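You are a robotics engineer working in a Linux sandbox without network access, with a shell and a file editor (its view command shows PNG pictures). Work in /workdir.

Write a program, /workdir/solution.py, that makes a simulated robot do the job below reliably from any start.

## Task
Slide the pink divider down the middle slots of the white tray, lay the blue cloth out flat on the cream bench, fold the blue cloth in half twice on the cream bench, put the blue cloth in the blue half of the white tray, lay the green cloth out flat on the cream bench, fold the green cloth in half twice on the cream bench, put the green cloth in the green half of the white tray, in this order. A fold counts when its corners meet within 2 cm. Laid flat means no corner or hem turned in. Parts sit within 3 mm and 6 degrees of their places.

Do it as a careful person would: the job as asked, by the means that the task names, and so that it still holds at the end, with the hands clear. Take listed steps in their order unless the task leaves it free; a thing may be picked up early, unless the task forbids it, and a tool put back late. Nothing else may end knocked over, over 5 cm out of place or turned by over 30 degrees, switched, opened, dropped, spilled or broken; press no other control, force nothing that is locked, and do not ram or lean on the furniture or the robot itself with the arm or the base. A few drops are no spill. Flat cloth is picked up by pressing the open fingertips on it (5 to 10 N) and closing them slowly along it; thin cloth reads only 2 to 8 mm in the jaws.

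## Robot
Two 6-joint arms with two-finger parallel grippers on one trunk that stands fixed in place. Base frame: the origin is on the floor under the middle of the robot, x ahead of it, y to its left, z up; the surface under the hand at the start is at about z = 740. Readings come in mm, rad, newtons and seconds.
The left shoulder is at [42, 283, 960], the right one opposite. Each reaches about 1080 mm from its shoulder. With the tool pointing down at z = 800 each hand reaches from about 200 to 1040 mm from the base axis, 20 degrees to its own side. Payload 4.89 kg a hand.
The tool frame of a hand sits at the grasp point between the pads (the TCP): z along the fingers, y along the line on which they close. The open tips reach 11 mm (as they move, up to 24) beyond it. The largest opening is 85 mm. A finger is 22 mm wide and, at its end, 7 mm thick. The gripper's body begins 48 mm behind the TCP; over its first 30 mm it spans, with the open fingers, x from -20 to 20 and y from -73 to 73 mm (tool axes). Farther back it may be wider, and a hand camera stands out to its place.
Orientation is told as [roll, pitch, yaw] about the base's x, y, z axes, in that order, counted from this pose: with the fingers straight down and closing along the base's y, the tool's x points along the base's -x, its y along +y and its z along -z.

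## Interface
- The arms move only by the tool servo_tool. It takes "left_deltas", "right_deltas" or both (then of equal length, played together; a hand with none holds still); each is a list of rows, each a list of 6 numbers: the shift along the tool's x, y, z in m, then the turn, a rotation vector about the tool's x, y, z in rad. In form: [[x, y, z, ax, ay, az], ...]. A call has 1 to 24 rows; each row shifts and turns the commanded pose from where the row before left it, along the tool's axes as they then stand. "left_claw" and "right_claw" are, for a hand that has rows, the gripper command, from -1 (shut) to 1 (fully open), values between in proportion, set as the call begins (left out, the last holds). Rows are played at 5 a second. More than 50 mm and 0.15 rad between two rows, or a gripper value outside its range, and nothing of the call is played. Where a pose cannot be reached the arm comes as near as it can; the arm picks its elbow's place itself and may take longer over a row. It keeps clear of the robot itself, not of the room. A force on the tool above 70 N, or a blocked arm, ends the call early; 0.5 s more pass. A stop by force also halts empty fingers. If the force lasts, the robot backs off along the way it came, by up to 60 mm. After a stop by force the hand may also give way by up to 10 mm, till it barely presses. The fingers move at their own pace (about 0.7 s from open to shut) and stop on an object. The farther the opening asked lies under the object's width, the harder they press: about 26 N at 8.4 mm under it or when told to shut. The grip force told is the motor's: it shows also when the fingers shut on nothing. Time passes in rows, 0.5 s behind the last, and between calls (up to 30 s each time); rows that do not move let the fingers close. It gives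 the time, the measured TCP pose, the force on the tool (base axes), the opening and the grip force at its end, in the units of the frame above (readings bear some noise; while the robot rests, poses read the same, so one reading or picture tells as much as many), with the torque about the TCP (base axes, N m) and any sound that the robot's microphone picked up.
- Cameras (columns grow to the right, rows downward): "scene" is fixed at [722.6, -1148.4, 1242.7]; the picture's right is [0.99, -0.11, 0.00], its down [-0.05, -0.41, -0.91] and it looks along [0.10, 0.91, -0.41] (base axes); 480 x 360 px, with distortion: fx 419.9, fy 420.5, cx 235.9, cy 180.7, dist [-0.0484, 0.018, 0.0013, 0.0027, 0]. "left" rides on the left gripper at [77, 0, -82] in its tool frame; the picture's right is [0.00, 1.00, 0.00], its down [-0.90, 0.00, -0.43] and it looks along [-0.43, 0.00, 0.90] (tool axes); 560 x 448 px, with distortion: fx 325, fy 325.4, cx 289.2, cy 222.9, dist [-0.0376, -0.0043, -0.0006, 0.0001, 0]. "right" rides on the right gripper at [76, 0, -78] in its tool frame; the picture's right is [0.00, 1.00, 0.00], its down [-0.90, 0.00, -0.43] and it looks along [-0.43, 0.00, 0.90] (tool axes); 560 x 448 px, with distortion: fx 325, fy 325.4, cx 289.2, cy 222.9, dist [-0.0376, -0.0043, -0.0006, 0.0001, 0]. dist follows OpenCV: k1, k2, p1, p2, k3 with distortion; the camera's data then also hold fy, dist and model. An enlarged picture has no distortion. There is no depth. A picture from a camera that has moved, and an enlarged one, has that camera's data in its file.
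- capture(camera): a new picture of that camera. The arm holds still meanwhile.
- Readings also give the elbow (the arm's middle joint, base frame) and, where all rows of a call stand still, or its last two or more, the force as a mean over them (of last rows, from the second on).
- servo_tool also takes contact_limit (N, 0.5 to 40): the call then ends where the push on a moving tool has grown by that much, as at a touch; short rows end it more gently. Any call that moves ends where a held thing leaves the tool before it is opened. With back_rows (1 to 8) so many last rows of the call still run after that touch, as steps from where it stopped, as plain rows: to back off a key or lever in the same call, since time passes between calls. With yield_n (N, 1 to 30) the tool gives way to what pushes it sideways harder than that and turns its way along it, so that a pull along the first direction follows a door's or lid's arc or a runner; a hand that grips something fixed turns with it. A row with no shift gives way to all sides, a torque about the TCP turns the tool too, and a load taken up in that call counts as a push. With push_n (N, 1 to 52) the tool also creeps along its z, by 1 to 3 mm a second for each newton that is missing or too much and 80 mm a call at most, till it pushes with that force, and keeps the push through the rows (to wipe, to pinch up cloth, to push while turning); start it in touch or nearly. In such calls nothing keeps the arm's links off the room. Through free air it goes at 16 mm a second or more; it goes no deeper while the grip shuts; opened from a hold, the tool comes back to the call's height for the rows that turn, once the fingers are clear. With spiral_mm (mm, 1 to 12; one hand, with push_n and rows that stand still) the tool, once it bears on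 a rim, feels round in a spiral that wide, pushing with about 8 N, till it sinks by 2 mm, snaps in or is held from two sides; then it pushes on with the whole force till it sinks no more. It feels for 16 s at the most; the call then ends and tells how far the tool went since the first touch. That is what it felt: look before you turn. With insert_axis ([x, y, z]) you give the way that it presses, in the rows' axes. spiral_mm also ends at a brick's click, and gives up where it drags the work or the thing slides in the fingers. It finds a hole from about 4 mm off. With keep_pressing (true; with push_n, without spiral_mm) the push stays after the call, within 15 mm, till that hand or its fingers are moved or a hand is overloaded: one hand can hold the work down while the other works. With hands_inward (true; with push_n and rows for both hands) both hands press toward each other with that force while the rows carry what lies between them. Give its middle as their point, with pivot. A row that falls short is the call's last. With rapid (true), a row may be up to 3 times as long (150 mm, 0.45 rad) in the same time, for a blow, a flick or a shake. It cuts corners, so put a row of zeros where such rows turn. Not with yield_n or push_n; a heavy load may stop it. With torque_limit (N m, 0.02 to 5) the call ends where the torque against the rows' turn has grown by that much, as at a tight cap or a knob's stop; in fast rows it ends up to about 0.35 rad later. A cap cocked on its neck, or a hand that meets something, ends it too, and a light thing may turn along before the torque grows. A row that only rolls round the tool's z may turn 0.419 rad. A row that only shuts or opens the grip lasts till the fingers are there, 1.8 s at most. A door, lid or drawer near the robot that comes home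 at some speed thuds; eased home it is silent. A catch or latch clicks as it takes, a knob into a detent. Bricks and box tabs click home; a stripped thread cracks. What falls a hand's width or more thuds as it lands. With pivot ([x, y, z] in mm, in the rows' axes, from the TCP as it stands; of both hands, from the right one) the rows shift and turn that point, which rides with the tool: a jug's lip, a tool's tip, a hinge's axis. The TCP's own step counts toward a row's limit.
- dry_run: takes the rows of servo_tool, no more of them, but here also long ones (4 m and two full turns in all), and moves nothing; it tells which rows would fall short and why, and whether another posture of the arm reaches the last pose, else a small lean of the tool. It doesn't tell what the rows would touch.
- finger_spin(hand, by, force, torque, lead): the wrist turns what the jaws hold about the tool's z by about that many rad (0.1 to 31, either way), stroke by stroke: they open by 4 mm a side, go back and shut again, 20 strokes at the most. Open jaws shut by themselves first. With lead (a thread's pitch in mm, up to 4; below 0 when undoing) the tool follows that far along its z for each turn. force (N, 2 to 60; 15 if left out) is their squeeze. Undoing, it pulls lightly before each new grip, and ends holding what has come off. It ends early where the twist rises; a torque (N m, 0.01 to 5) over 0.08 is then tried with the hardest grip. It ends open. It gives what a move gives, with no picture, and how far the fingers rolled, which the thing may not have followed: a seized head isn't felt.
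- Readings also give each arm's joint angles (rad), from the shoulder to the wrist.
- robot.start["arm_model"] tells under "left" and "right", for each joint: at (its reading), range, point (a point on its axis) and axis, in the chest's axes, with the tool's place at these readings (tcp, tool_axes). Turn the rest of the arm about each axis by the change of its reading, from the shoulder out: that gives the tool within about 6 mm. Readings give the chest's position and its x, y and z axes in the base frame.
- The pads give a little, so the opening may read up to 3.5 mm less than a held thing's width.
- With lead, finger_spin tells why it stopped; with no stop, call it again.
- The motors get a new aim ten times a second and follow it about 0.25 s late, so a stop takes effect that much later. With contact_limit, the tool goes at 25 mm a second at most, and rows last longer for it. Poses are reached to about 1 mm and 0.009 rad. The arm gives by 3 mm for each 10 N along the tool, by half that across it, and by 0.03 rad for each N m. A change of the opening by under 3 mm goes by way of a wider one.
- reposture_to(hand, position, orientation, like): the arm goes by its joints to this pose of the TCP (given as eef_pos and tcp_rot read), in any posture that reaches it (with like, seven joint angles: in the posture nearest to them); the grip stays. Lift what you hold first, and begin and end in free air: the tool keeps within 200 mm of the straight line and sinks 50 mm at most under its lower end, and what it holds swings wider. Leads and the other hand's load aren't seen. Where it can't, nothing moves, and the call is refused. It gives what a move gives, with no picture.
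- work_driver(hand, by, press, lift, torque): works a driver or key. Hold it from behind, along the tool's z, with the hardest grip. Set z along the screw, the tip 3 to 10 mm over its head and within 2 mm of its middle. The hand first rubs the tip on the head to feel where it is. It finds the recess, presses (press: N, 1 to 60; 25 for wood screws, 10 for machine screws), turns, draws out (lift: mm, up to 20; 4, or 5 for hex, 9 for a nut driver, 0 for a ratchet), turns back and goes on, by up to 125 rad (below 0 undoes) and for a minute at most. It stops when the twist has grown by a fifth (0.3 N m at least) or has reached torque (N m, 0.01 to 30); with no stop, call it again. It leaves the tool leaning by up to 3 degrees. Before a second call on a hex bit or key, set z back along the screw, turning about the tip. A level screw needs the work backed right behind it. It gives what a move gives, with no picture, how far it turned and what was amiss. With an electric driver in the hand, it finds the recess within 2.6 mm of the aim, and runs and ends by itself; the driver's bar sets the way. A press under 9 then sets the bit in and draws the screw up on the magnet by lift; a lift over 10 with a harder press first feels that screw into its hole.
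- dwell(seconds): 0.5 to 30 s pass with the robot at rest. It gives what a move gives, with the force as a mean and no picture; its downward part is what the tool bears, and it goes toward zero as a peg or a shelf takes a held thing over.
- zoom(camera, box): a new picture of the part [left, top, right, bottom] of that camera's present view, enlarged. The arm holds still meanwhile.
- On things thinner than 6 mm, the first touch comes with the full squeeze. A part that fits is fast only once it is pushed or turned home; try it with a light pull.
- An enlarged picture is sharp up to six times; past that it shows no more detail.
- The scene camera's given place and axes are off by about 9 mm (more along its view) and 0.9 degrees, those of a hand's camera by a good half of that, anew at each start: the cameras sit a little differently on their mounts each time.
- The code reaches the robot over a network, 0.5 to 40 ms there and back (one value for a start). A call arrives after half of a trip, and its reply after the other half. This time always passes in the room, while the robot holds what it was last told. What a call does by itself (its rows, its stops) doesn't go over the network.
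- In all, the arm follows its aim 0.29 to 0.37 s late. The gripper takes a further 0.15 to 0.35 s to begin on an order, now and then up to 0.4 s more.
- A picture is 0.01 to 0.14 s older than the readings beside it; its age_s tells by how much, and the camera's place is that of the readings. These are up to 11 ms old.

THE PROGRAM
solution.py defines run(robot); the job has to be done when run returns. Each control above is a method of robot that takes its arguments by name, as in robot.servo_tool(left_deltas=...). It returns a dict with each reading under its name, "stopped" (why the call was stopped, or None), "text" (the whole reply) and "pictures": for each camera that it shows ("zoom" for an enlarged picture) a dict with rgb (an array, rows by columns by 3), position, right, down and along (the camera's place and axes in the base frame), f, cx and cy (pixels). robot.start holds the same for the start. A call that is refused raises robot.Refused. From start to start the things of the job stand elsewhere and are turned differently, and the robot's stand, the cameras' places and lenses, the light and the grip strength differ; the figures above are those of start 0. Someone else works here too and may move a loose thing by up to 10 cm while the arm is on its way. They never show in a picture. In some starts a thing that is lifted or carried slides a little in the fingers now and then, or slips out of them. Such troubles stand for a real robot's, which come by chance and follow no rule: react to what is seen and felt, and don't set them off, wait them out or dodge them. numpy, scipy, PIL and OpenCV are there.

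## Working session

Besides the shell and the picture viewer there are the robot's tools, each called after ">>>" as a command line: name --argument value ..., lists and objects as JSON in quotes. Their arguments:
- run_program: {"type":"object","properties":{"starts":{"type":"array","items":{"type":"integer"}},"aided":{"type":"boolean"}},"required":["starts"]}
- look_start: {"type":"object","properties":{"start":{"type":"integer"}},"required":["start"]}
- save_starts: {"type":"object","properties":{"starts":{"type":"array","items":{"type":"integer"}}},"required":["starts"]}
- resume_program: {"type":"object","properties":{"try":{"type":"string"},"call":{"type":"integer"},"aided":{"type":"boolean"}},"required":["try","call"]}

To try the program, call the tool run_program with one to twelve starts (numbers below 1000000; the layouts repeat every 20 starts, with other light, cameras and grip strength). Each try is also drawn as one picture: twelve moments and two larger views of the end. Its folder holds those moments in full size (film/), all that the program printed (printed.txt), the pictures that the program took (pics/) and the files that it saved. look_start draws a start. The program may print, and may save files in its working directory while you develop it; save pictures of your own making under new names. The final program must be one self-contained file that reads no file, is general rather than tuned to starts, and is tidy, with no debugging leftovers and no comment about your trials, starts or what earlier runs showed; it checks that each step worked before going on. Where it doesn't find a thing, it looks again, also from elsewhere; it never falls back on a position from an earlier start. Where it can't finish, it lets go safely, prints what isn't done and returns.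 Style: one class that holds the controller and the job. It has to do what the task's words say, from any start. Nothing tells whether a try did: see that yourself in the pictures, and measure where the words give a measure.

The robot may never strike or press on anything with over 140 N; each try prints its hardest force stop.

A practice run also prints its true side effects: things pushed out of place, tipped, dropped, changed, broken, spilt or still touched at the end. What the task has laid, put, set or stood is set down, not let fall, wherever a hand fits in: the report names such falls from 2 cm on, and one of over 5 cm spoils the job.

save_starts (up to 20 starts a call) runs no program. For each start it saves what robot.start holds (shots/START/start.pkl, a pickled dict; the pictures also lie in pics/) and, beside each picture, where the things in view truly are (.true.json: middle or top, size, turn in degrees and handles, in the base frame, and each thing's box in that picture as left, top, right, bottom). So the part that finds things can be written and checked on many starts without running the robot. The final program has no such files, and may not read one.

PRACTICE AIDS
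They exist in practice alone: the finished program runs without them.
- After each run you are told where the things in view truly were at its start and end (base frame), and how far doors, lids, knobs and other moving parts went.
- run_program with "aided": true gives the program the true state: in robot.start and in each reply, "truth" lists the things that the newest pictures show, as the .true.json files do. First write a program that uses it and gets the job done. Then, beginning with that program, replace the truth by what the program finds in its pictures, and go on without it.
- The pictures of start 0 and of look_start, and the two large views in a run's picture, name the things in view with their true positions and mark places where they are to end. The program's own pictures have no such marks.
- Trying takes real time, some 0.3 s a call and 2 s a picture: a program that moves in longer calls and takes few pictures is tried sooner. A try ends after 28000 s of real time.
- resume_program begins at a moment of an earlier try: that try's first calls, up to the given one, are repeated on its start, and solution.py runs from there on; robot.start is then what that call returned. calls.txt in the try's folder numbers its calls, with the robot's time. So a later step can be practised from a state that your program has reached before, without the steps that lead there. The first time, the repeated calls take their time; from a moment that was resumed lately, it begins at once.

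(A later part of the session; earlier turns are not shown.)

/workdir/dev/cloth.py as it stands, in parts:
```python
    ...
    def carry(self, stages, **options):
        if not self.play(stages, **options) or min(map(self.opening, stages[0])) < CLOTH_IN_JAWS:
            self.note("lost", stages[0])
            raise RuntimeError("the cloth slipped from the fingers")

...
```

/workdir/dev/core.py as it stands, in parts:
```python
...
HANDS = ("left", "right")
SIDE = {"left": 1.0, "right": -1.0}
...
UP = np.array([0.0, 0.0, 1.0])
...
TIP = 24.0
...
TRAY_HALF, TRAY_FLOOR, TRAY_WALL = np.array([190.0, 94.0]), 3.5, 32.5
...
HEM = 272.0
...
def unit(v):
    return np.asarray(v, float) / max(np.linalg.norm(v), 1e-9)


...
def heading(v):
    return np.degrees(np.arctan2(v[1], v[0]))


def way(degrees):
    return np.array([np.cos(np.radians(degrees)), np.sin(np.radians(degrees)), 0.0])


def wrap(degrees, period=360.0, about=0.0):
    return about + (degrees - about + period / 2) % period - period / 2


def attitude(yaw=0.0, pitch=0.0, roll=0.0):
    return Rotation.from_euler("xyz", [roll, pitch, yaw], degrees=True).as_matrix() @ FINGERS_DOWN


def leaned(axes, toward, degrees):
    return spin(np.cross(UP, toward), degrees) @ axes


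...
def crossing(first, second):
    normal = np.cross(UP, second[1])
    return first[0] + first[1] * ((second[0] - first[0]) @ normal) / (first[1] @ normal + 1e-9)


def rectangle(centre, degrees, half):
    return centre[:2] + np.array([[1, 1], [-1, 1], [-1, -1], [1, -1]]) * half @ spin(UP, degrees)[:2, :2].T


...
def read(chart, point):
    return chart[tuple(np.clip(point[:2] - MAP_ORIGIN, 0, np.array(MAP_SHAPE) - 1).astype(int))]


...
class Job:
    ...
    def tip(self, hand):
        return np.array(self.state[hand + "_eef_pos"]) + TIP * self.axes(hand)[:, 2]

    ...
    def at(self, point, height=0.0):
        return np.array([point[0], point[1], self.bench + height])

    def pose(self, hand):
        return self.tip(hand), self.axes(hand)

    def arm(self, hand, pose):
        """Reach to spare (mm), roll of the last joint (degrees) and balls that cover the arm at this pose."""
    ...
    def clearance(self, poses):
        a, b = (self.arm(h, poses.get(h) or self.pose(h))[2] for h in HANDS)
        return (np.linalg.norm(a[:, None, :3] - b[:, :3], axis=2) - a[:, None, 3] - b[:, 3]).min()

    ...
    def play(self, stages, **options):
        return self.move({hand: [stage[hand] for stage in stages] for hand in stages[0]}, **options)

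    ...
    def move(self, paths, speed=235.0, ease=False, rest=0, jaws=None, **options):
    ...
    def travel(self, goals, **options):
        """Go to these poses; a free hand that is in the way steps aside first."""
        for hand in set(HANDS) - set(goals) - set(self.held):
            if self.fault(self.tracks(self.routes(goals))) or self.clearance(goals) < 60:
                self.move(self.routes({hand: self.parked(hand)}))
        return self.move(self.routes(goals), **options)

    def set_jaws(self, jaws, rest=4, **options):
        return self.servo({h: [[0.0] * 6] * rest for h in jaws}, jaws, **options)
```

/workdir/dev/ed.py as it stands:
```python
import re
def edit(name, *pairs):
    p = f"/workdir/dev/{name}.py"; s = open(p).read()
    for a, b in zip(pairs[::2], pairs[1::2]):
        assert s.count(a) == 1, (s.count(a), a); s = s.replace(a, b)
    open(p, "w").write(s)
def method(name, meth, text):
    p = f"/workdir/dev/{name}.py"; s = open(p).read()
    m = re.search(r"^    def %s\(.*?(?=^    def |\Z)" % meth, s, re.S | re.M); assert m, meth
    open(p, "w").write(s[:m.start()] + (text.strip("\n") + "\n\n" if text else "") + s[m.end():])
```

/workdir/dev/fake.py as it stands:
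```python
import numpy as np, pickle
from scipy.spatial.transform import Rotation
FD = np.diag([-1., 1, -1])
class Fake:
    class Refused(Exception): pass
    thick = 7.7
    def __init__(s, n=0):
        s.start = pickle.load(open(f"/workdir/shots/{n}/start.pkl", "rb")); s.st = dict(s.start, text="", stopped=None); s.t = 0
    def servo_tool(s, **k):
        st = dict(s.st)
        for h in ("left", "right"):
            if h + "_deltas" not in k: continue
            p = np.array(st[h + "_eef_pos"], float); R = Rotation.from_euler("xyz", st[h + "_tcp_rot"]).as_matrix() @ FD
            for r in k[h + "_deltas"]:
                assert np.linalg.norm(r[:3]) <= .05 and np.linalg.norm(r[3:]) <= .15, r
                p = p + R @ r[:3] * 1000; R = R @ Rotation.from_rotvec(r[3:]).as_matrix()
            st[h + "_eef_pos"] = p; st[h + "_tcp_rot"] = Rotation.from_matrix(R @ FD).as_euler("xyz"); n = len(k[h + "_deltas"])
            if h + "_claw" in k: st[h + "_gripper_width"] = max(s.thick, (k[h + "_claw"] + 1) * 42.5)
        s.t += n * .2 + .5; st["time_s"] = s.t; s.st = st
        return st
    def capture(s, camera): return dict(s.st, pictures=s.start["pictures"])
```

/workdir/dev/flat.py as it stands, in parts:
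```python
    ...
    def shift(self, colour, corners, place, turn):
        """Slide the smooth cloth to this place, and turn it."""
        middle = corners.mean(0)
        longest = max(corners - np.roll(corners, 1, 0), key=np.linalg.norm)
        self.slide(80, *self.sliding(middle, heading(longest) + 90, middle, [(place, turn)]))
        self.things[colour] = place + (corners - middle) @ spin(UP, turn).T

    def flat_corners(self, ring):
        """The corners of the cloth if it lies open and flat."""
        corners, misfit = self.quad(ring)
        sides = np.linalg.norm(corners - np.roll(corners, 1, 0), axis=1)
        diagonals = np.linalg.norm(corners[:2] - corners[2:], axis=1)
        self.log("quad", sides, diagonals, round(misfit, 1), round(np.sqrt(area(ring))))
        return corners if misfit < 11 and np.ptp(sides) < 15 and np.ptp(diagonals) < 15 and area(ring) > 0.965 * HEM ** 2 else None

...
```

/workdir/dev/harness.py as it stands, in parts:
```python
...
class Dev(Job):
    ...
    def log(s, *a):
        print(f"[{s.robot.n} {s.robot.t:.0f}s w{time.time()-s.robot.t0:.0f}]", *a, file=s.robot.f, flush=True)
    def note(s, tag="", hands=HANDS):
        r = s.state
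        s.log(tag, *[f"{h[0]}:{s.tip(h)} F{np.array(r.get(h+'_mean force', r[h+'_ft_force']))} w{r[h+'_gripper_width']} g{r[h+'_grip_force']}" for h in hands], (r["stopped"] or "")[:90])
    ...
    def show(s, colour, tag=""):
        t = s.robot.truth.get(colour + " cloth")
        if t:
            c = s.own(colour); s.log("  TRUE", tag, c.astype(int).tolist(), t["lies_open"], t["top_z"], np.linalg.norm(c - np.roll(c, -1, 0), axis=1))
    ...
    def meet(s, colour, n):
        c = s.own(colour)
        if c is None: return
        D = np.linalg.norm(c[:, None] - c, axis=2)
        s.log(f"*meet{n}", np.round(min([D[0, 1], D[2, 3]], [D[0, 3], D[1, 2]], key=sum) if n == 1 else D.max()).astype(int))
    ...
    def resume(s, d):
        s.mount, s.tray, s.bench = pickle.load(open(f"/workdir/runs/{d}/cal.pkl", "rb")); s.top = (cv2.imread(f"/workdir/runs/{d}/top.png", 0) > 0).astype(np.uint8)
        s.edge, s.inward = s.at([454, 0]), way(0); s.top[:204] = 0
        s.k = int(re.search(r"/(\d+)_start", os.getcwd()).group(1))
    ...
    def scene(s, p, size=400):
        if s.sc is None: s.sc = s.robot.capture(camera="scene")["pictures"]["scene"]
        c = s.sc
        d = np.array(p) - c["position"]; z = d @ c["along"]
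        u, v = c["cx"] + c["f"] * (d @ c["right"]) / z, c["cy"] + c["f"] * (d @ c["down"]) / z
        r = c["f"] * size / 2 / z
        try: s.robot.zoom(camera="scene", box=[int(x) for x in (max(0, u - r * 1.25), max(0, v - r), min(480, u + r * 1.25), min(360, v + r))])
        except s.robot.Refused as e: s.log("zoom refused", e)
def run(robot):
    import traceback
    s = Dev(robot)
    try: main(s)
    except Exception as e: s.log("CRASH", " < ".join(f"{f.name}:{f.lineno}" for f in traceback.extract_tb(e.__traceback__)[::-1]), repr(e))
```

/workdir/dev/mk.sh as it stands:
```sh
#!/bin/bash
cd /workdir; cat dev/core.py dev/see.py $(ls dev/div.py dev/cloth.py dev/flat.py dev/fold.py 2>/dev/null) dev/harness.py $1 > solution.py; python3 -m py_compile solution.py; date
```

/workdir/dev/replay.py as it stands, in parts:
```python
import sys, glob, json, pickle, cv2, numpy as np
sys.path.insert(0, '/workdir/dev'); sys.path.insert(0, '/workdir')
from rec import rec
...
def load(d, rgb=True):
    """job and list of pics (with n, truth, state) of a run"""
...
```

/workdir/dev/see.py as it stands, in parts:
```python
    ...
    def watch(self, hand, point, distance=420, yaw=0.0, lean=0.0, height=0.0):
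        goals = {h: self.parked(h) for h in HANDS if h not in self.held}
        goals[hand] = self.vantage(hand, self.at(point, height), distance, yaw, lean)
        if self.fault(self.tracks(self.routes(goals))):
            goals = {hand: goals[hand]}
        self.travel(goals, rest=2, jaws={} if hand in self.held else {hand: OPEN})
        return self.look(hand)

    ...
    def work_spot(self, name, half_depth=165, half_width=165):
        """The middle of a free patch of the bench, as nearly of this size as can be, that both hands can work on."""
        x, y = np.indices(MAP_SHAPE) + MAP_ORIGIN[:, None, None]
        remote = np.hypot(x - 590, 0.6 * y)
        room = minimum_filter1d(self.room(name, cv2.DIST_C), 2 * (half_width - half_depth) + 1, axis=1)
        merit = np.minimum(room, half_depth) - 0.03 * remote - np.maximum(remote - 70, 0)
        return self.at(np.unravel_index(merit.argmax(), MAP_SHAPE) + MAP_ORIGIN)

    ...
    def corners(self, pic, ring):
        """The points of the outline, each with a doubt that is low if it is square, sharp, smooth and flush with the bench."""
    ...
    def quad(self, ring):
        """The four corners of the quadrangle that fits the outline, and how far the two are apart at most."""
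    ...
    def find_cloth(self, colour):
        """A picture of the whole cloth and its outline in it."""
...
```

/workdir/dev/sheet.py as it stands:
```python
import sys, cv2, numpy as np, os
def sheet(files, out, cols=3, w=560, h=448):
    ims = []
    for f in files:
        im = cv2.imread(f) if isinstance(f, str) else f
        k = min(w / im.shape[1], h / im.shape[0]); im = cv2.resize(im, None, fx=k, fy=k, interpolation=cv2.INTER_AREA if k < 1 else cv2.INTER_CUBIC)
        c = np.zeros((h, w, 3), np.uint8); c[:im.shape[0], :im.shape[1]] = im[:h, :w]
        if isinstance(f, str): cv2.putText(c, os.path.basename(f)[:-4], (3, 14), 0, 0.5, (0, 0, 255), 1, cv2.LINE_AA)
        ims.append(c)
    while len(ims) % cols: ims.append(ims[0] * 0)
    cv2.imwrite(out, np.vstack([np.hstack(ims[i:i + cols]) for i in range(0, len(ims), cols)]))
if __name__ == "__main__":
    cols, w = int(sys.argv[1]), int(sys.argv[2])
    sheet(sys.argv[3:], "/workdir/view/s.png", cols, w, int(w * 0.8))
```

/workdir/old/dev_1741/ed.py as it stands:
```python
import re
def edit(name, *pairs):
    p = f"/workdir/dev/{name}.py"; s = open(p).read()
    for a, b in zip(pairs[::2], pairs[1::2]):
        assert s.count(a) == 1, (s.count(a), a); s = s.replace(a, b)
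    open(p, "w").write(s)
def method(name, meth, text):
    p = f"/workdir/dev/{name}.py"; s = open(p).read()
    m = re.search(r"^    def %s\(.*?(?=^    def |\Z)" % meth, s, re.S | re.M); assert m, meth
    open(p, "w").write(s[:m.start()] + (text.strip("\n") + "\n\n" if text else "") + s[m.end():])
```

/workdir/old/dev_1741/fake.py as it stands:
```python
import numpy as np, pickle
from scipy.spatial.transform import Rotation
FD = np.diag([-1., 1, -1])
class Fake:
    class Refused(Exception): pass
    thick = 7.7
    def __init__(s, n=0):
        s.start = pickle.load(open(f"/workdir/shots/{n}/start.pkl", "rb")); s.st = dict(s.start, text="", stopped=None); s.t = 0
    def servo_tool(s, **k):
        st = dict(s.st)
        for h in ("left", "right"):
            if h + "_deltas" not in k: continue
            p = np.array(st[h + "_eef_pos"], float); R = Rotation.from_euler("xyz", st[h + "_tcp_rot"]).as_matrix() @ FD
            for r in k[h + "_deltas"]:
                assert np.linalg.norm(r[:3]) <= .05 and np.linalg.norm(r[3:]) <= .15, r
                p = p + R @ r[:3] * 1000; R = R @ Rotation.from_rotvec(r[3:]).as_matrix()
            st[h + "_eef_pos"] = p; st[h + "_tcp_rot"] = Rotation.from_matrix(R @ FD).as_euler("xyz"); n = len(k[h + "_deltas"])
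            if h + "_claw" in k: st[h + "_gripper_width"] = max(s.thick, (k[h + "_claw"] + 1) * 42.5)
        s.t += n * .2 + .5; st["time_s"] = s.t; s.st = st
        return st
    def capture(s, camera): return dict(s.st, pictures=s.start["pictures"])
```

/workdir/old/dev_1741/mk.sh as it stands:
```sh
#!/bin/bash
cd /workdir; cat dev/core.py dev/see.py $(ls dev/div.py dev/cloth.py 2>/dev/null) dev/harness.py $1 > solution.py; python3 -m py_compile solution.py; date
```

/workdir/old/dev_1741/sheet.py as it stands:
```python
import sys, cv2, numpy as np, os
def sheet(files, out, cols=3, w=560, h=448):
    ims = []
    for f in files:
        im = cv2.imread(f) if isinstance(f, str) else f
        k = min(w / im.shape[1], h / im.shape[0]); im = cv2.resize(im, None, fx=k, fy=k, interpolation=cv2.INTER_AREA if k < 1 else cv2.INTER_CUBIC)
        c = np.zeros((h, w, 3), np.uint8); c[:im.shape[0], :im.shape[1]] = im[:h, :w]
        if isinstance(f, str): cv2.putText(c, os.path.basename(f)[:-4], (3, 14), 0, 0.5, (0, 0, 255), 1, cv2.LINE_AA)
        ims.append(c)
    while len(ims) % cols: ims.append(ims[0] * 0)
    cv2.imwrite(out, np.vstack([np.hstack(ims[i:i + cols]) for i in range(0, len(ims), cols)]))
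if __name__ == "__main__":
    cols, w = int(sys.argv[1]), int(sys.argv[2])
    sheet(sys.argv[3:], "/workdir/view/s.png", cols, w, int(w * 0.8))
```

View /workdir/view/s.png

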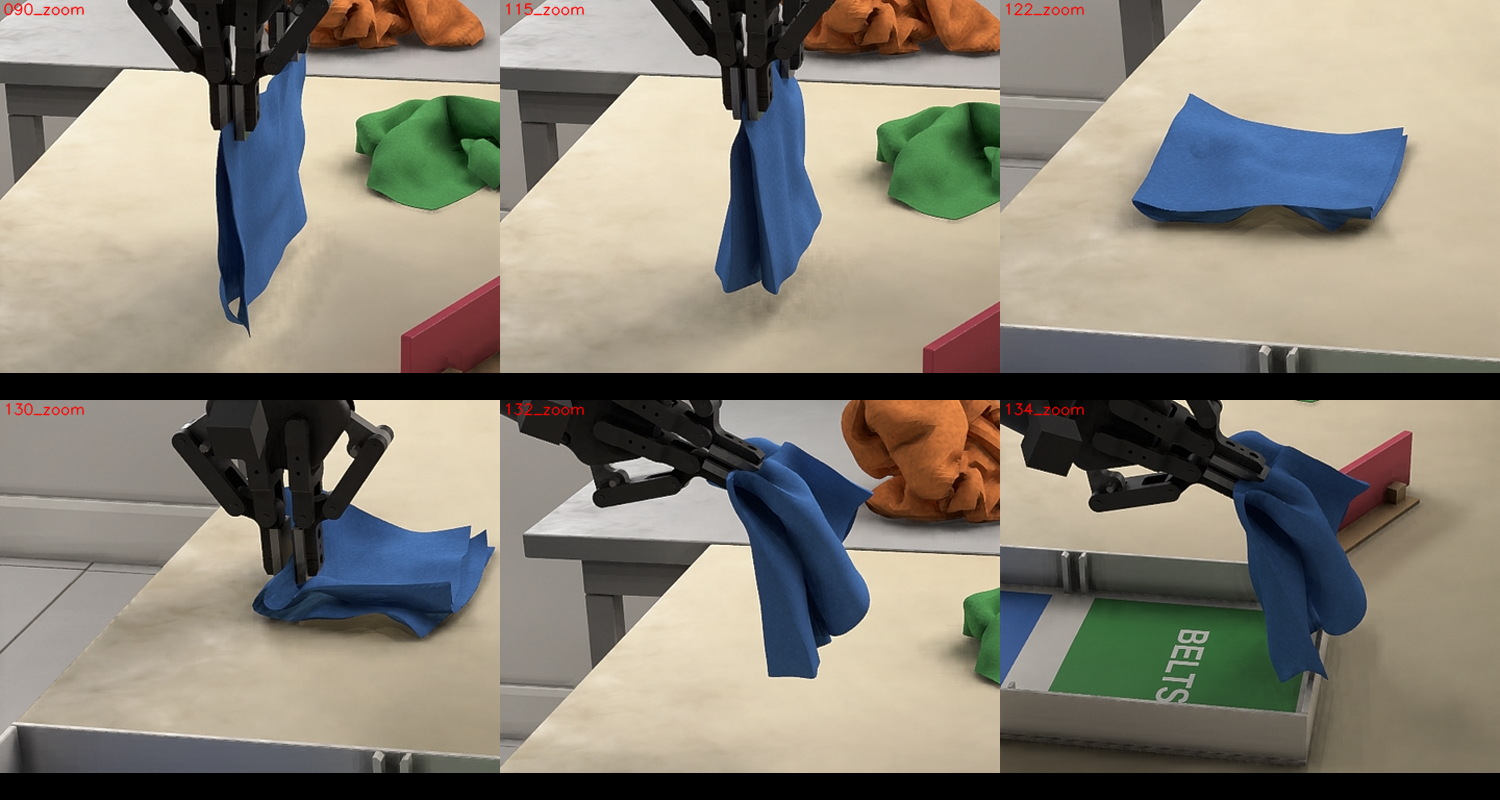

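```bash
cd /workdir; cat > dev/f6.py <<'E'
def main(s):
    line = way(90)
    def G(y, sp, x, z, t):
        return {h: (np.array([x, y + SIDE[h] * sp / 2, 740. + z]), leaned(attitude(heading(-SIDE[h] * line)), way(0), t)) for h in HANDS}
    def dry(g):
        rows = {}
        for h, (q, b) in g.items():
            p, a = s.pose(h); rows[h + "_deltas"] = [np.r_[a.T @ (q - p - TIP * (b - a)[:, 2]) / 1000, Rotation.from_matrix(a.T @ b).as_rotvec()].tolist()]
        return s.robot.dry_run(**rows)["text"]
    for y, sp in ((-40, 240), (-40, 110), (0, 110)):
        s.travel(G(y, sp, 520, 120, 0))
        for t in (40, 50, 60, 70, 80):
            g = G(y, sp, 450, 0, -t)
            s.log(y, sp, t, [np.round(s.arm(h, g[h])[:2]) for h in HANDS], round(s.clearance(g)), dry(g)[:420].replace("\n", " "))
        for t in (30, 40):
            g = G(y, sp, 720, 20, t)
            s.log(y, sp, -t, [np.round(s.arm(h, g[h])[:2]) for h in HANDS], round(s.clearance(g)), dry(g)[:420].replace("\n", " "))
E
dev/mk.sh dev/f6.py
```

```text
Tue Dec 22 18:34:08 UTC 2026
```

>>> run_program --starts '[5]' --aided true

```text
start 5: the program ran to its end; ended at 6 s after 24 calls; force stops 0; side effects: none; picture: runs/032_start5/film.png
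truly, at the start (base frame, mm): pink divider middle [869.0, -150.0, 769.0], turned -118.0 degrees; blue cloth middle [591.0, 192.0, 758.0], its own corners [[541.0, 289.0, 742.0], [538.0, 195.0, 741.0], [585.0, 93.0, 741.0], [669.0, 233.0, 742.0]], 31% lying open; cream bench top [768.0, -76.0, 740.0], turned -90.0 degrees; blue half of the white tray top [582.0, -386.0, 743.0], turned -90.0 degrees; green cloth middle [808.0, 244.0, 755.0], its own corners [[793.0, 214.0, 745.0], [809.0, 119.0, 741.0], [855.0, 172.0, 741.0], [855.0, 356.0, 741.0]], 37% lying open; green half of the white tray top [774.0, -386.0, 743.0], turned -90.0 degrees; white cloth tray middle [678.0, -386.0, 758.0], turned -90.0 degrees; orange club t-shirt middle [671.0, 648.0, 785.0], its own corners (two of the hem, then the upper outer ends) [[630.0, 577.0, 742.0], [657.0, 615.0, 741.0], [790.0, 589.0, 745.0], [702.0, 582.0, 744.0]], the middle of its top edge [697.0, 645.0, 841.0], 14% lying open
truly, at the end (base frame, mm): pink divider middle [869.0, -150.0, 769.0], turned -118.0 degrees; blue cloth middle [591.0, 192.0, 758.0], its own corners [[541.0, 289.0, 742.0], [538.0, 195.0, 741.0], [585.0, 93.0, 741.0], [669.0, 233.0, 742.0]], 31% lying open; cream bench top [768.0, -76.0, 740.0], turned -90.0 degrees; blue half of the white tray top [582.0, -386.0, 743.0], turned -90.0 degrees; green cloth middle [808.0, 244.0, 755.0], its own corners [[793.0, 214.0, 745.0], [809.0, 119.0, 741.0], [855.0, 172.0, 741.0], [855.0, 356.0, 741.0]], 37% lying open; green half of the white tray top [774.0, -386.0, 743.0], turned -90.0 degrees; wooden stand middle [869.0, -150.0, 749.0], turned -118.0 degrees; white cloth tray middle [678.0, -386.0, 758.0], turned -90.0 degrees
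```

```bash
cd /workdir; cat runs/032_start5/log.txt | cut -c1-400
```

```text
[2 3s w3] -40 240 40 [array([  9., -58.]), array([ 9., 68.])] 134 every row is in reach
[3 3s w3] -40 240 50 [array([-24., -60.]), array([-24.,  69.])] 134 left hand would fall short: row 1 (row 1: the arm would meet the robot's body; short by 5.0 mm and 0.035 rad; no clear posture reaches the last pose from here; it does with the tool turned by [0.0, 0.262, 0.0] rad about the base axes) right hand would fall short: row 1 (row 1: the arm would meet the robot's body; short by 7.0 mm a
[4 3s w4] -40 240 60 [array([-50., -63.]), array([-50.,  71.])] 134 left hand would fall short: row 1 (row 1: the arm would meet the robot's body; short by 24.0 mm and 0.157 rad; no clear posture reaches the last pose from here; it does with the tool turned by [0.0, 0.262, 0.0] rad about the base axes) right hand would fall short: row 1 (row 1: the arm would meet the robot's body; short by 25.0 mm
[5 3s w4] -40 240 70 [array([-70., -70.]), array([-70.,  76.])] 134 left hand would fall short: row 1 (row 1: the arm would meet the robot's body; short by 38.0 mm and 0.279 rad; no clear posture reaches the last pose from here; it does with the tool turned by [0.0, 0.524, 0.0] rad about the base axes) right hand would fall short: row 1 (row 1: the arm would meet the robot's body; short by 40.0 mm
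[6 3s w4] -40 240 80 [array([-82., -79.]), array([-82.,  82.])] 134 left hand would fall short: row 1 (row 1: the arm would meet the robot's body; short by 51.0 mm and 0.419 rad; no clear posture reaches the last pose from here; it does with the tool turned by [-0.07, -0.367, -0.367] rad about the base axes) right hand would fall short: row 1 (row 1: the arm would meet the robot's body; short by 5
[7 3s w5] -40 240 -30 [array([ 47., -77.]), array([75., 82.])] 134 every row is in reach
[8 3s w5] -40 240 -40 [array([  3., -79.]), array([30., 83.])] 134 every row is in reach
[10 4s w6] -40 110 40 [array([  9., -52.]), array([ 9., 60.])] 4 every row is in reach
[11 4s w7] -40 110 50 [array([-24., -54.]), array([-24.,  61.])] 4 right hand would fall short: row 1 (row 1: the arm would meet the robot's body; short by 5.0 mm and 0.035 rad; no clear posture reaches the last pose from here; it does with the tool turned by [-0.175, 0.0, -0.209] rad about the base axes)
[12 4s w7] -40 110 60 [array([-50., -58.]), array([-50.,  65.])] 4 left hand would fall short: row 1 (row 1: the arm would meet the robot's body; short by 21.0 mm and 0.14 rad; no clear posture reaches the last pose from here; it does with the tool turned by [0.0, 0.262, 0.0] rad about the base axes) right hand would fall short: row 1 (row 1: the arm would meet the robot's body; short by 23.0 mm a
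[13 4s w7] -40 110 70 [array([-70., -65.]), array([-70.,  71.])] 4 left hand would fall short: row 1 (row 1: the arm would meet the robot's body; short by 36.0 mm and 0.279 rad; no clear posture reaches the last pose from here; it does with the tool turned by [0.0, 0.524, 0.0] rad about the base axes) right hand would fall short: row 1 (row 1: the arm would meet the robot's body; short by 37.0 mm 
[14 4s w8] -40 110 80 [array([-82., -76.]), array([-82.,  79.])] 4 left hand would fall short: row 1 (row 1: the arm would meet the robot's body; short by 49.0 mm and 0.401 rad; no clear posture reaches the last pose from here; it does with the tool turned by [-0.07, -0.367, -0.367] rad about the base axes) right hand would fall short: row 1 (row 1: the arm would meet the robot's body; short by 50
[15 4s w8] -40 110 -30 [array([ 20., -74.]), array([53., 78.])] 4 every row is in reach
[16 4s w8] -40 110 -40 [array([-23., -76.]), array([ 8., 80.])] 4 left hand would fall short: row 1 (row 1: joint 3 at its end (1 is at the shoulder); short by 16.0 mm and 0.052 rad; no clear posture reaches the last pose from here; it does with the tool turned by [0.0, -0.524, 0.0] rad about the base axes)
[18 5s w10] 0 110 40 [array([  9., -56.]), array([ 9., 56.])] 4 every row is in reach
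[19 5s w11] 0 110 50 [array([-24., -57.]), array([-24.,  57.])] 4 left hand would fall short: row 1 (row 1: the arm would meet the robot's body; short by 3.0 mm and 0.017 rad; no clear posture reaches the last pose from here; it does with the tool turned by [0.0, 0.262, 0.0] rad about the base axes) right hand would fall short: row 1 (row 1: the arm would meet the robot's body; short by 3.0 mm and
[20 5s w11] 0 110 60 [array([-50., -61.]), array([-50.,  61.])] 4 left hand would fall short: row 1 (row 1: the arm would meet the robot's body; short by 22.0 mm and 0.14 rad; no clear posture reaches the last pose from here; it does with the tool turned by [0.0, 0.262, 0.0] rad about the base axes) right hand would fall short: row 1 (row 1: the arm would meet the robot's body; short by 22.0 mm an
[21 5s w12] 0 110 70 [array([-70., -68.]), array([-70.,  68.])] 4 left hand would fall short: row 1 (row 1: the arm would meet the robot's body; short by 37.0 mm and 0.279 rad; no clear posture reaches the last pose from here; it does with the tool turned by [0.0, 0.524, 0.0] rad about the base axes) right hand would fall short: row 1 (row 1: the arm would meet the robot's body; short by 36.0 mm a
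[22 5s w12] 0 110 80 [array([-82., -78.]), array([-82.,  78.])] 4 left hand would fall short: row 1 (row 1: the arm would meet the robot's body; short by 50.0 mm and 0.419 rad; no clear posture reaches the last pose from here; it does with the tool turned by [-0.07, -0.367, -0.367] rad about the base axes) right hand would fall short: row 1 (row 1: the arm would meet the robot's body; short by 50.
[23 5s w12] 0 110 -30 [array([ 37., -76.]), array([37., 76.])] 4 every row is in reach
[24 5s w13] 0 110 -40 [array([ -7., -78.]), array([-7., 78.])] 4 left hand would fall short: row 1 (row 1: the arm is stretched; short by 5.0 mm and 0.017 rad; another posture of the arm reaches the last pose)
```

```bash
cd /workdir; cp dev/fold.py old/fold_crease.py; cat > dev/fold.py <<'E'
    def overhang(self, colour, corners, outward, reach):
        """Slide the smooth cloth until its outward side stands this far out over the bench's edge."""
        spot = self.work_spot(colour)
        depth = np.sort((corners - corners.mean(0)) @ outward)[2:].mean()
        self.shift(colour, corners, spot + ((self.edge - spot) @ self.inward + depth - reach) * self.inward, wrap(heading(-self.inward) - heading(outward)))

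    def scooping(self, grips, out, height, gap):
        """The poses that hold the tips of the lower fingers this far out from the bench's edge and above it."""
        short = 57 - np.sqrt(57 ** 2 - max(gap / 2 - 6, 0) ** 2)
        return {hand: (self.at(point, height) - (out + 11 * abs(axes[:, 0] @ self.inward)) * self.inward + axes @ [0, np.sign(axes[2, 1]) * gap / 2, short], axes)
                for hand, (point, axes) in grips.items()}

    def clamp(self, grips):
        """Bring the lower fingers under the overhanging hem, raise it, and shut the jaws on it."""
        self.travel(self.scooping(grips, 25, 30, 85), jaws=dict.fromkeys(grips, 85))
        self.play([self.scooping(grips, 25, -42, 85)])
        for out, height, gap in ((5, -42, 85), (5, 0, 85), (5, 4, 55), (2, 7, 25), (-4, 12, 0)):
            self.play([self.scooping(grips, out, height, gap)], speed=70, jaws=dict.fromkeys(grips, gap), rest=1)
            self.note(f"scoop {gap}", grips)
            if self.zooms: self.scene(self.tip("right"), 200)
        self.held.update(dict.fromkeys(grips, "cloth"))

    def fold(self, colour, corners, inset, swing=5, tilt=42, lean=38):
        def tool(hand, degrees):
            return leaned(leaned(attitude(heading(-SIDE[hand] * line)), SIDE[hand] * line, swing), self.inward, degrees)

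        def stage(part, height, degrees, on=0.0):
            return {hand: (self.at(starts[hand] + part * (ends[hand] - starts[hand]) + on * self.inward, height), tool(hand, degrees)) for hand in HANDS}

        line = np.cross(UP, self.inward)
        near, far = (sorted(pair, key=lambda point: -point @ line) for pair in np.split(corners[np.argsort(corners @ self.inward)], 2))
        starts, ends = {}, {}
        for hand, a, b in zip(HANDS, near, far):
            aside = inset * SIDE[hand] * unit(far[1] - far[0])
            starts[hand] = crossing((b + aside, a - b), (self.edge, line))
            depth = HEM - np.linalg.norm(b + aside - starts[hand]) - 5
            ends[hand] = b + aside + depth * unit(a - b)
            self.log(hand, starts[hand], ends[hand], depth)
        self.clamp({hand: (starts[hand], tool(hand, -tilt)) for hand in HANDS})
        self.carry([stage(0.2, 62, -25), stage(0.42, 108, -5), stage(0.55, 110, 5)], speed=100)
        self.note("top"); self.show(colour)
        if self.zooms: self.scene(self.tip("right") - 50 * UP, 260)
        self.carry([stage(0.8, 56, 30), stage(0.96, 20, lean), stage(1, 14, lean)], speed=100)
        self.note("laid"); self.show(colour)
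        if self.zooms: self.scene(self.tip("right"), 200)
        self.set_jaws(dict.fromkeys(HANDS, 12), rest=1)
        self.held = {}
        self.play([stage(1, 20, lean, 35), stage(1, 80, lean - 15, 35)], speed=100)
E
cat > dev/f5.py <<'E'
def see(s, col, n):
    pic, ring = s.find_cloth(col); s.show(col, "look"); s.flat_corners(ring); s.meet(col, n); c = s.quad(ring)[0]; s.log("seen", c[:, :2].round().tolist()); return c
def side(c, d):
    n = [unit(np.cross(c[k] - c[k - 1], UP)) for k in range(4)]
    return max(n, key=lambda v: v @ d)
def main(s):
    s.resume("031_start5"); col = "blue"; s.zooms = True; s.edge[0] = 458
    c = see(s, col, 1)
    s.overhang(col, c, side(c, -s.inward), 28); c = see(s, col, 1); s.scene([458, c[:, 1].min(), 740], 200)
    s.fold(col, c, 18); c = see(s, col, 1); s.scene(c.mean(0), 260)
    s.zooms = False
    s.overhang(col, c, side(c, way(90)), 28); c = see(s, col, 1); s.scene([458, c[:, 1].min(), 740], 200)
    s.fold(col, c, 18); c = see(s, col, 2); s.scene(c.mean(0), 220)
E
dev/mk.sh dev/f5.py; cat > dev/t9.py <<'E'
import sys, time, os; sys.path.insert(0, '/workdir/dev')
from replay import *
from fake import Fake
import traceback
os.chdir("/tmp")
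j = S.Dev(Fake(6)); j.log = print; j.note = j.scene = j.show = j.meet = lambda *a: None; j.zooms = False
j.mount, j.tray, j.bench = pickle.load(open("/workdir/runs/031_start5/cal.pkl", "rb")); j.top = (cv2.imread("/workdir/runs/031_start5/top.png", 0) > 0).astype(np.uint8); j.edge, j.inward = j.at([458, 0]), S.way(0)
rect = lambda x, y, a, b: np.c_[S.rectangle(np.array([x, y]), 0, np.array([a, b])), np.full(4, 740)]
for y in (-50, 0):
  for w in (136, 68):
    try: j.watch("right", (570, y), 470); j.fold("blue", rect(566, y, 136, w), 18); print("ok")
    except Exception as e: print(y, w, " < ".join(f"{f.name}:{f.lineno}" for f in traceback.extract_tb(e.__traceback__)[::-1]), repr(e))
E
python3 dev/t9.py
```

```text
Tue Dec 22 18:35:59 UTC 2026
left [458.  68. 740.] [679.  68. 740.] 23.000000000897046
right [ 458. -168.  740.] [ 679. -168.  740.] 23.000000000897046
ok
left [458.   0. 740.] [679.   0. 740.] 23.000000000897046
right [ 458. -100.  740.] [ 679. -100.  740.] 23.000000000897046
-50 68 move:227 < play:215 < fold:921 < <module>:11 RuntimeError('the left hand cannot reach')
left [458. 118. 740.] [679. 118. 740.] 23.000000000897046
right [ 458. -118.  740.] [ 679. -118.  740.] 23.000000000897046
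ok
left [458.  50. 740.] [679.  50. 740.] 23.000000000897046
right [458. -50. 740.] [679. -50. 740.] 23.000000000897046
ok
```

```bash
cd /workdir/dev; python3 - <<'E'
from ed import *
edit("fold", "stage(1, 20, lean, 35), stage(1, 80, lean - 15, 35)", "stage(1, 18, lean - 6, 32), stage(1, 80, lean - 15, 32)")
E
cd ..; dev/mk.sh dev/f5.py; python3 dev/t9.py | grep -v 740
```

```text
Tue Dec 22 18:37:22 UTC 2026
ok
ok
ok
ok
```

>>> resume_program --try "031_start5" --call 62 --aided true

```text
start 5: the program ran to its end; ended at 208 s after 60 calls; force stops 0; side effects: none; picture: runs/033_start5/film.png
truly, at the start (base frame, mm): pink divider middle [869.0, -150.0, 769.0], turned -118.0 degrees; blue cloth middle [591.0, 192.0, 758.0], its own corners [[541.0, 289.0, 742.0], [538.0, 195.0, 741.0], [585.0, 93.0, 741.0], [669.0, 233.0, 742.0]], 31% lying open; cream bench top [768.0, -76.0, 740.0], turned -90.0 degrees; blue half of the white tray top [582.0, -386.0, 743.0], turned -90.0 degrees; green cloth middle [808.0, 244.0, 755.0], its own corners [[793.0, 214.0, 745.0], [809.0, 119.0, 741.0], [855.0, 172.0, 741.0], [855.0, 356.0, 741.0]], 37% lying open; green half of the white tray top [774.0, -386.0, 743.0], turned -90.0 degrees; white cloth tray middle [678.0, -386.0, 758.0], turned -90.0 degrees; orange club t-shirt middle [671.0, 648.0, 785.0], its own corners (two of the hem, then the upper outer ends) [[630.0, 577.0, 742.0], [657.0, 615.0, 741.0], [790.0, 589.0, 745.0], [702.0, 582.0, 744.0]], the middle of its top edge [697.0, 645.0, 841.0], 14% lying open
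truly, at the end (base frame, mm): pink divider middle [869.0, -150.0, 769.0], turned -118.0 degrees; blue cloth middle [655.0, 9.0, 745.0], its own corners [[725.0, 61.0, 745.0], [718.0, 72.0, 749.0], [726.0, 69.0, 741.0], [721.0, 64.0, 746.0]], 25% lying open; cream bench top [768.0, -76.0, 740.0], turned -90.0 degrees; blue half of the white tray top [582.0, -386.0, 743.0], turned -90.0 degrees; green cloth middle [808.0, 244.0, 755.0], its own corners [[793.0, 214.0, 745.0], [809.0, 119.0, 741.0], [855.0, 172.0, 741.0], [855.0, 356.0, 741.0]], 37% lying open; green half of the white tray top [774.0, -386.0, 743.0], turned -90.0 degrees; white cloth tray middle [678.0, -386.0, 758.0], turned -90.0 degrees
```

```bash
cd /workdir; cat runs/033_start5/log.txt | cut -c1-200; python3 dev/sheet.py 4 400 $(ls runs/033_start5/pics/*zoom*.png)
```

```text
[4 129s w7]   TRUE look [[494, 81, 742], [498, -185, 741], [774, -187, 741], [764, 84, 741]] 0.99 747.0 [266.  276.  271.2 270. ]
[4 129s w7] quad [266.2 276.3 264.4 270.2] [378.7 383. ] 6.4 269
[4 129s w7] *meet1 [266 271]
[4 129s w7] seen [[500.0, -186.0], [776.0, -184.0], [769.0, 81.0], [498.0, 80.0]]
[8 137s w18] pressed 80 0.4 l:[635.6 -52.1 729.4] F[-0.4  0.8  5.4] w81.0 g2.1 
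[9 139s w23] slid l:[567.7  -1.4 730.6] F[ 1.5 -1.9 10. ] w77.9 g3.6 
[12 145s w32]   TRUE look [[431, 131, 730], [446, -134, 724], [707, -137, 741], [701, 132, 741]] 0.96 746.0 [265.5 261.6 269.1 270.2]
[12 145s w32] quad [273.2 262.8 264.9 261.7] [374.3 377.1] 10.4 265
[12 145s w32] *meet1 [270 262]
[12 145s w32] seen [[443.0, -140.0], [705.0, -134.0], [702.0, 130.0], [440.0, 134.0]]
[14 145s w34] left [458.  115.3 740.3] [679.2 112.7 740.3] 22.89697440224063
[14 145s w34] right [ 458.  -121.4  740.3] [ 685.5 -116.9  740.3] 19.740293367328036
[17 151s w39] scoop 85 l:[495.4 114.1 717.4] F[-0.3  0.2 -0.5] w85.1 g0.0 r:[ 492.3 -121.4  718.9] F[-0.5 -0.3  0.4] w85.1 g0.0 
[19 152s w43] scoop 85 l:[491.8 114.8 760.9] F[-0.2 -0.4  0.2] w85.1 g0.0 r:[ 493.6 -120.1  758.1] F[-0.7  0.1  0.2] w85.1 g0.3 
[21 153s w47] scoop 55 l:[476.1 113.9 759.9] F[ 0.3 -0.4 -0.6] w55.3 g0.2 r:[ 475.2 -120.7  759.1] F[ 0.3  0.  -0.2] w54.9 g0.1 
[23 154s w51] scoop 25 l:[464.1 116.2 755.4] F[-0.5  0.   0. ] w25.5 g0.0 r:[ 465.2 -121.3  756.2] F[-0.1  0.3 -0.3] w25.3 g0.0 
[25 156s w55] scoop 0 l:[462.5 114.6 751.5] F[ 0.2  0.5 -0.6] w1.8 g27.4 r:[ 461.5 -121.8  751.8] F[-0.1 -0.4 -0.3] w1.4 g27.9 
[27 159s w64] top l:[580.7 113.8 852.1] F[-0.4  0.  -0.5] w1.8 g27.2 r:[ 581.4 -117.1  852.2] F[-0.9 -0.8  0. ] w1.4 g28.5 
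[27 159s w64]   TRUE  [[583, 122, 875], [584, -124, 881], [708, -139, 741], [701, 132, 741]] 0.55 881.0 [246.1 187.6 271.1 178.8]
[29 161s w72] laid l:[679.  112.7 753.2] F[-1.   0.2  0.9] w1.8 g27.8 r:[ 686.1 -116.2  753.9] F[-0.4  0.   0.8] w1.4 g27.4 
[29 161s w72]   TRUE  [[693, 120, 772], [704, -123, 776], [711, -139, 741], [702, 133, 741]] 0.51 776.0 [243.3  39.1 272.1  34.8]
[34 167s w86]   TRUE look [[703, 129, 742], [711, -122, 757], [711, -139, 741], [702, 133, 741]] 0.52 757.0 [251.6  23.3 272.1   4.2]
[34 167s w86] quad [277.  133.7 266.6 130.9] [298.9 305.5] 3.5 190
[34 167s w86] *meet1 [ 4 23]
[34 167s w86] seen [[578.0, -141.0], [711.0, -135.0], [702.0, 131.0], [571.0, 136.0]]
[39 173s w94] pressed 80 0.8 r:[640.1  -1.7 729.8] F[-0.6 -0.5  4.9] w81.2 g2.3 
[40 176s w102] slid r:[566.7  -0.7 730.2] F[1.1 1.  6.6] w80.0 g2.7 
[43 181s w111]   TRUE look [[434, 57, 732], [689, 67, 758], [705, 68, 741], [433, 58, 731]] 0.51 758.0 [256.5  23.4 272.4   1.7]
[43 181s w111] quad [131.8 273.3 130.4 270.3] [305.9 297.5] 8.6 189
[43 181s w111] *meet1 [ 2 23]
[43 181s w111] seen [[430.0, -71.0], [703.0, -61.0], [701.0, 70.0], [431.0, 61.0]]
[44 181s w112] left [458.   43.7 740.3] [678.5  50.8 740.3] 23.19848224545862
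[44 181s w112] right [458.  -51.9 740.3] [680.5 -43.7 740.3] 22.171095330347782
[47 187s w121] scoop 85 l:[492.9  41.2 719. ] F[-0.4  0.1 -0.1] w85.1 g0.1 r:[492.3 -49.9 716.9] F[ 0.7  0.  -0.6] w85.1 g0.0 
[48 188s w127] scoop 85 l:[492.3  44.1 758.1] F[-0.2  0.6  0.8] w85.1 g0.2 r:[491.4 -50.6 759.9] F[-0.4 -1.1  0.1] w85.1 g0.0 
[49 190s w131] scoop 55 l:[475.9  43.7 760.1] F[-0.2 -0.1 -0.1] w55.2 g0.1 r:[475.4 -51.6 758.9] F[ 0.   0.  -0.8] w55.1 g0.0 
[50 191s w136] scoop 25 l:[466.6  43.5 756. ] F[-0.4 -0.3  0.3] w25.2 g0.0 r:[465.  -50.3 754.4] F[0.2 0.7 0.2] w25.3 g0.1 
[51 193s w143] scoop 0 l:[460.2  42.3 751.8] F[ 0.2 -0.1  0.5] w1.8 g27.1 r:[461.2 -52.8 752.4] F[-0.4 -0.6  0.8] w2.1 g27.6 
[52 196s w159] top l:[578.7  46.5 848.8] F[-0.5 -0.1 -0.1] w1.8 g27.6 r:[581.  -47.4 849.9] F[0.3 0.4 0.3] w2.1 g27.7 
[52 196s w159]   TRUE  [[581, 55, 872], [692, 69, 757], [708, 69, 741], [581, 57, 871]] 0.3 872.0 [160.4  22.6 182.1   2.2]
[53 198s w173] laid l:[678.3  51.3 756. ] F[-0.5  0.5  0.2] w1.8 g28.0 r:[680.  -43.1 756.1] F[-0.1  0.2  0.3] w2.1 g27.9 
[53 198s w173]   TRUE  [[693, 60, 774], [693, 69, 757], [710, 69, 741], [692, 62, 773]] 0.27 774.0 [19.2 23.3 37.4  2.4]
[59 208s w196]   TRUE look [[725, 61, 745], [718, 72, 749], [726, 69, 741], [721, 64, 746]] 0.25 767.0 [13.6 11.7  8.7  5.1]
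[59 208s w196] quad [138.4 127.6 136.9 131.5] [186.9 191.1] 3.5 134
[59 208s w196] *meet2 14
[59 208s w196] seen [[584.0, -55.0], [711.0, -69.0], [725.0, 67.0], [595.0, 83.0]]
```

View /workdir/view/s.png

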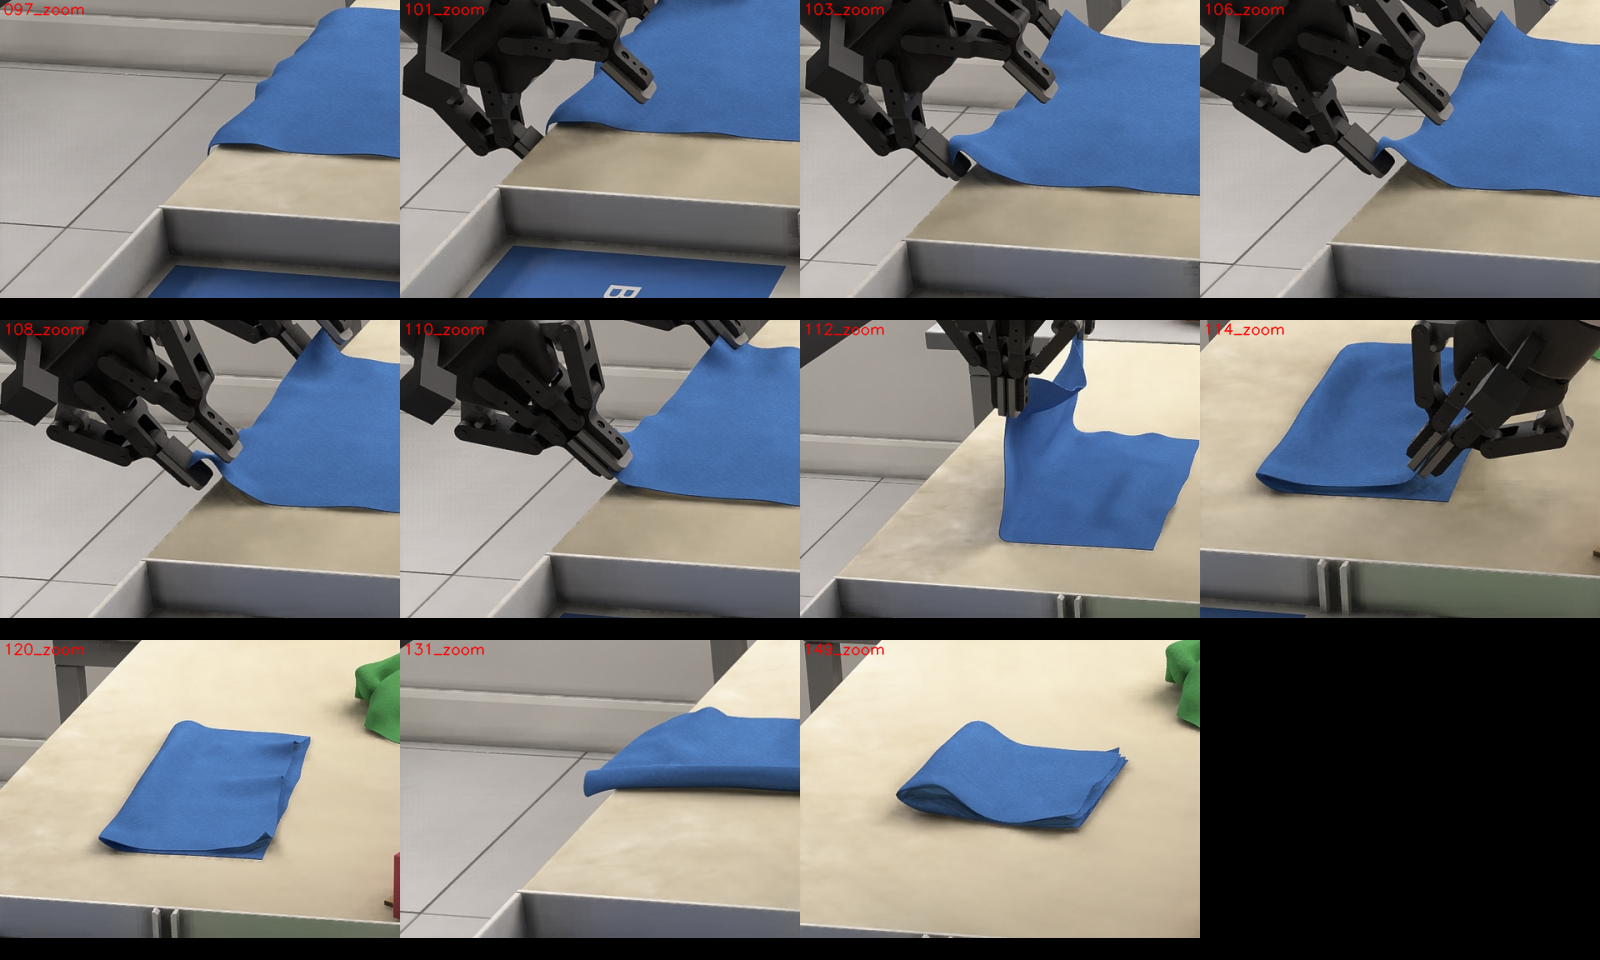

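```bash
cd /workdir; sed -n '60,66p;112,124p' runs/033_start5/calls.txt | cut -c1-150; python3 dev/plans.py '033_*' look 5 320 340
```

```text
60 122.3 s servo_tool
61 124.8 s servo_tool
62 124.8 s capture
63 126.8 s servo_tool
64 126.9 s capture
65 129.1 s servo_tool
66 129.2 s capture
112 191.4 s servo_tool
113 193.0 s servo_tool
114 195.6 s servo_tool
115 197.8 s servo_tool
116 199.1 s servo_tool
117 200.7 s servo_tool
118 204.1 s servo_tool
119 204.2 s capture
120 207.6 s servo_tool
121 207.7 s capture
122 208.0 s zoom
```

```bash
cd /workdir/dev; cat >> fold.py <<'E'

    def compartment(self, colour):
        return self.at(self.tray[:3] + (1 if colour == "green" else -1) * self.tray[4] * way(self.tray[3]), TRAY_FLOOR)

    def stow(self, colour, corners, inset, lean=22):
        def stage(run, height, degrees):
            return {hand: (self.compartment(colour) + aside + run * onward + height * UP, leaned(attitude(heading(onward) - 90), onward, degrees))}

        hand, line = "right", np.cross(UP, self.inward)
        near, far = (sorted(pair, key=lambda point: point @ line) for pair in np.split(corners[np.argsort(corners @ self.inward)], 2))
        right, left = (crossing((b, a - b), (self.edge, line)) for a, b in zip(near, far))
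        point = right + inset * line
        onward = way(wrap(self.tray[3] + 90, 180, 90))
        aside = ((point - (left + right) / 2) @ line) * np.cross(onward, UP)
        tool = attitude(heading(line))
        self.clamp({hand: (point, leaned(tool, self.inward, -42))})
        self.show(colour); self.meet(colour, 2)
        self.carry([{hand: (self.at(point + run * self.inward, height), leaned(tool, self.inward, tilt))} for run, height, tilt in ((10, 70, -30), (50, 170, 0))], speed=100)
        self.carry([stage(-58, 170, 0), stage(-58, 128, 0)], speed=130, ease=True, rest=2)
        self.show(colour); self.meet(colour, 2)
        self.scene(self.tip(hand) - 60 * UP, 220)
        self.carry([stage(-45, 108, 8), stage(0, 55, lean), stage(35, 22, lean), stage(46, 15, lean)], speed=80)
        self.note("laid", [hand]); self.show(colour); self.meet(colour, 2)
        if self.zooms: self.scene(self.tip(hand), 220)
        self.withdraw([hand])

    def withdraw(self, hands):
        self.set_jaws(dict.fromkeys(hands, 20), rest=2)
        self.held = {}
        self.move({hand: (self.tip(hand) - 60 * self.axes(hand)[:, 2], None) for hand in hands}, speed=100)
E
python3 - <<'E'
from ed import *
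edit("fold", """        self.set_jaws(dict.fromkeys(HANDS, 12), rest=1)
        self.held = {}
        self.play([stage(1, 18, lean - 6, 32), stage(1, 80, lean - 15, 32)], speed=100)
""", """        self.withdraw(HANDS)
""")
s=open("f5.py").read()
open("exp.py","w").write(s[:s.index("def main")])
open("f5.py","w").write('''def main(s):
    s.resume("031_start5"); col = "blue"; s.zooms = True; s.edge[0] = 458
    s.things[col] = np.array([[640., 0, 740]]); s.show(col); s.scene(s.tip("right"), 220)
    s.withdraw(HANDS); s.show(col); c = see(s, col, 2); s.scene(c.mean(0), 220)
    s.overhang(col, c, side(c, s.inward), 28); c = see(s, col, 2); s.scene([458, c[:, 1].min(), 740], 200)
    s.stow(col, c, 45)
    half = s.compartment(col); s.watch("right", half, 300); s.show(col, "look"); s.meet(col, 2); s.scene(half, 240)
''')
E
sed -i 's#dev/harness.py \$1#dev/harness.py dev/exp.py $1#' mk.sh; cd ..; dev/mk.sh dev/f5.py
```

```text
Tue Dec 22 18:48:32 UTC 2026
```

>>> resume_program --try "033_start5" --call 115 --aided true

```text
start 5: the program ran to its end; ended at 234 s after 28 calls; force stops 0; side effects: blue wiper is still touched; picture: runs/034_start5/film.png
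truly, at the start (base frame, mm): pink divider middle [869.0, -150.0, 769.0], turned -118.0 degrees; blue cloth middle [591.0, 192.0, 758.0], its own corners [[541.0, 289.0, 742.0], [538.0, 195.0, 741.0], [585.0, 93.0, 741.0], [669.0, 233.0, 742.0]], 31% lying open; cream bench top [768.0, -76.0, 740.0], turned -90.0 degrees; blue half of the white tray top [582.0, -386.0, 743.0], turned -90.0 degrees; green cloth middle [808.0, 244.0, 755.0], its own corners [[793.0, 214.0, 745.0], [809.0, 119.0, 741.0], [855.0, 172.0, 741.0], [855.0, 356.0, 741.0]], 37% lying open; green half of the white tray top [774.0, -386.0, 743.0], turned -90.0 degrees; white cloth tray middle [678.0, -386.0, 758.0], turned -90.0 degrees; orange club t-shirt middle [671.0, 648.0, 785.0], its own corners (two of the hem, then the upper outer ends) [[630.0, 577.0, 742.0], [657.0, 615.0, 741.0], [790.0, 589.0, 745.0], [702.0, 582.0, 744.0]], the middle of its top edge [697.0, 645.0, 841.0], 14% lying open
truly, at the end (base frame, mm): pink divider middle [869.0, -150.0, 769.0], turned -118.0 degrees; blue cloth middle [497.0, -6.0, 749.0], its own corners [[443.0, -64.0, 771.0], [448.0, -75.0, 763.0], [441.0, -72.0, 764.0], [445.0, -66.0, 769.0]], 25% lying open; cream bench top [768.0, -76.0, 740.0], turned -90.0 degrees; blue half of the white tray top [582.0, -386.0, 743.0], turned -90.0 degrees; green cloth middle [808.0, 244.0, 755.0], its own corners [[793.0, 214.0, 745.0], [809.0, 119.0, 741.0], [855.0, 172.0, 741.0], [855.0, 356.0, 741.0]], 37% lying open; green half of the white tray top [774.0, -386.0, 743.0], turned -90.0 degrees; white cloth tray middle [678.0, -386.0, 758.0], turned -90.0 degrees; wooden stand middle [869.0, -150.0, 749.0], turned -118.0 degrees
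```

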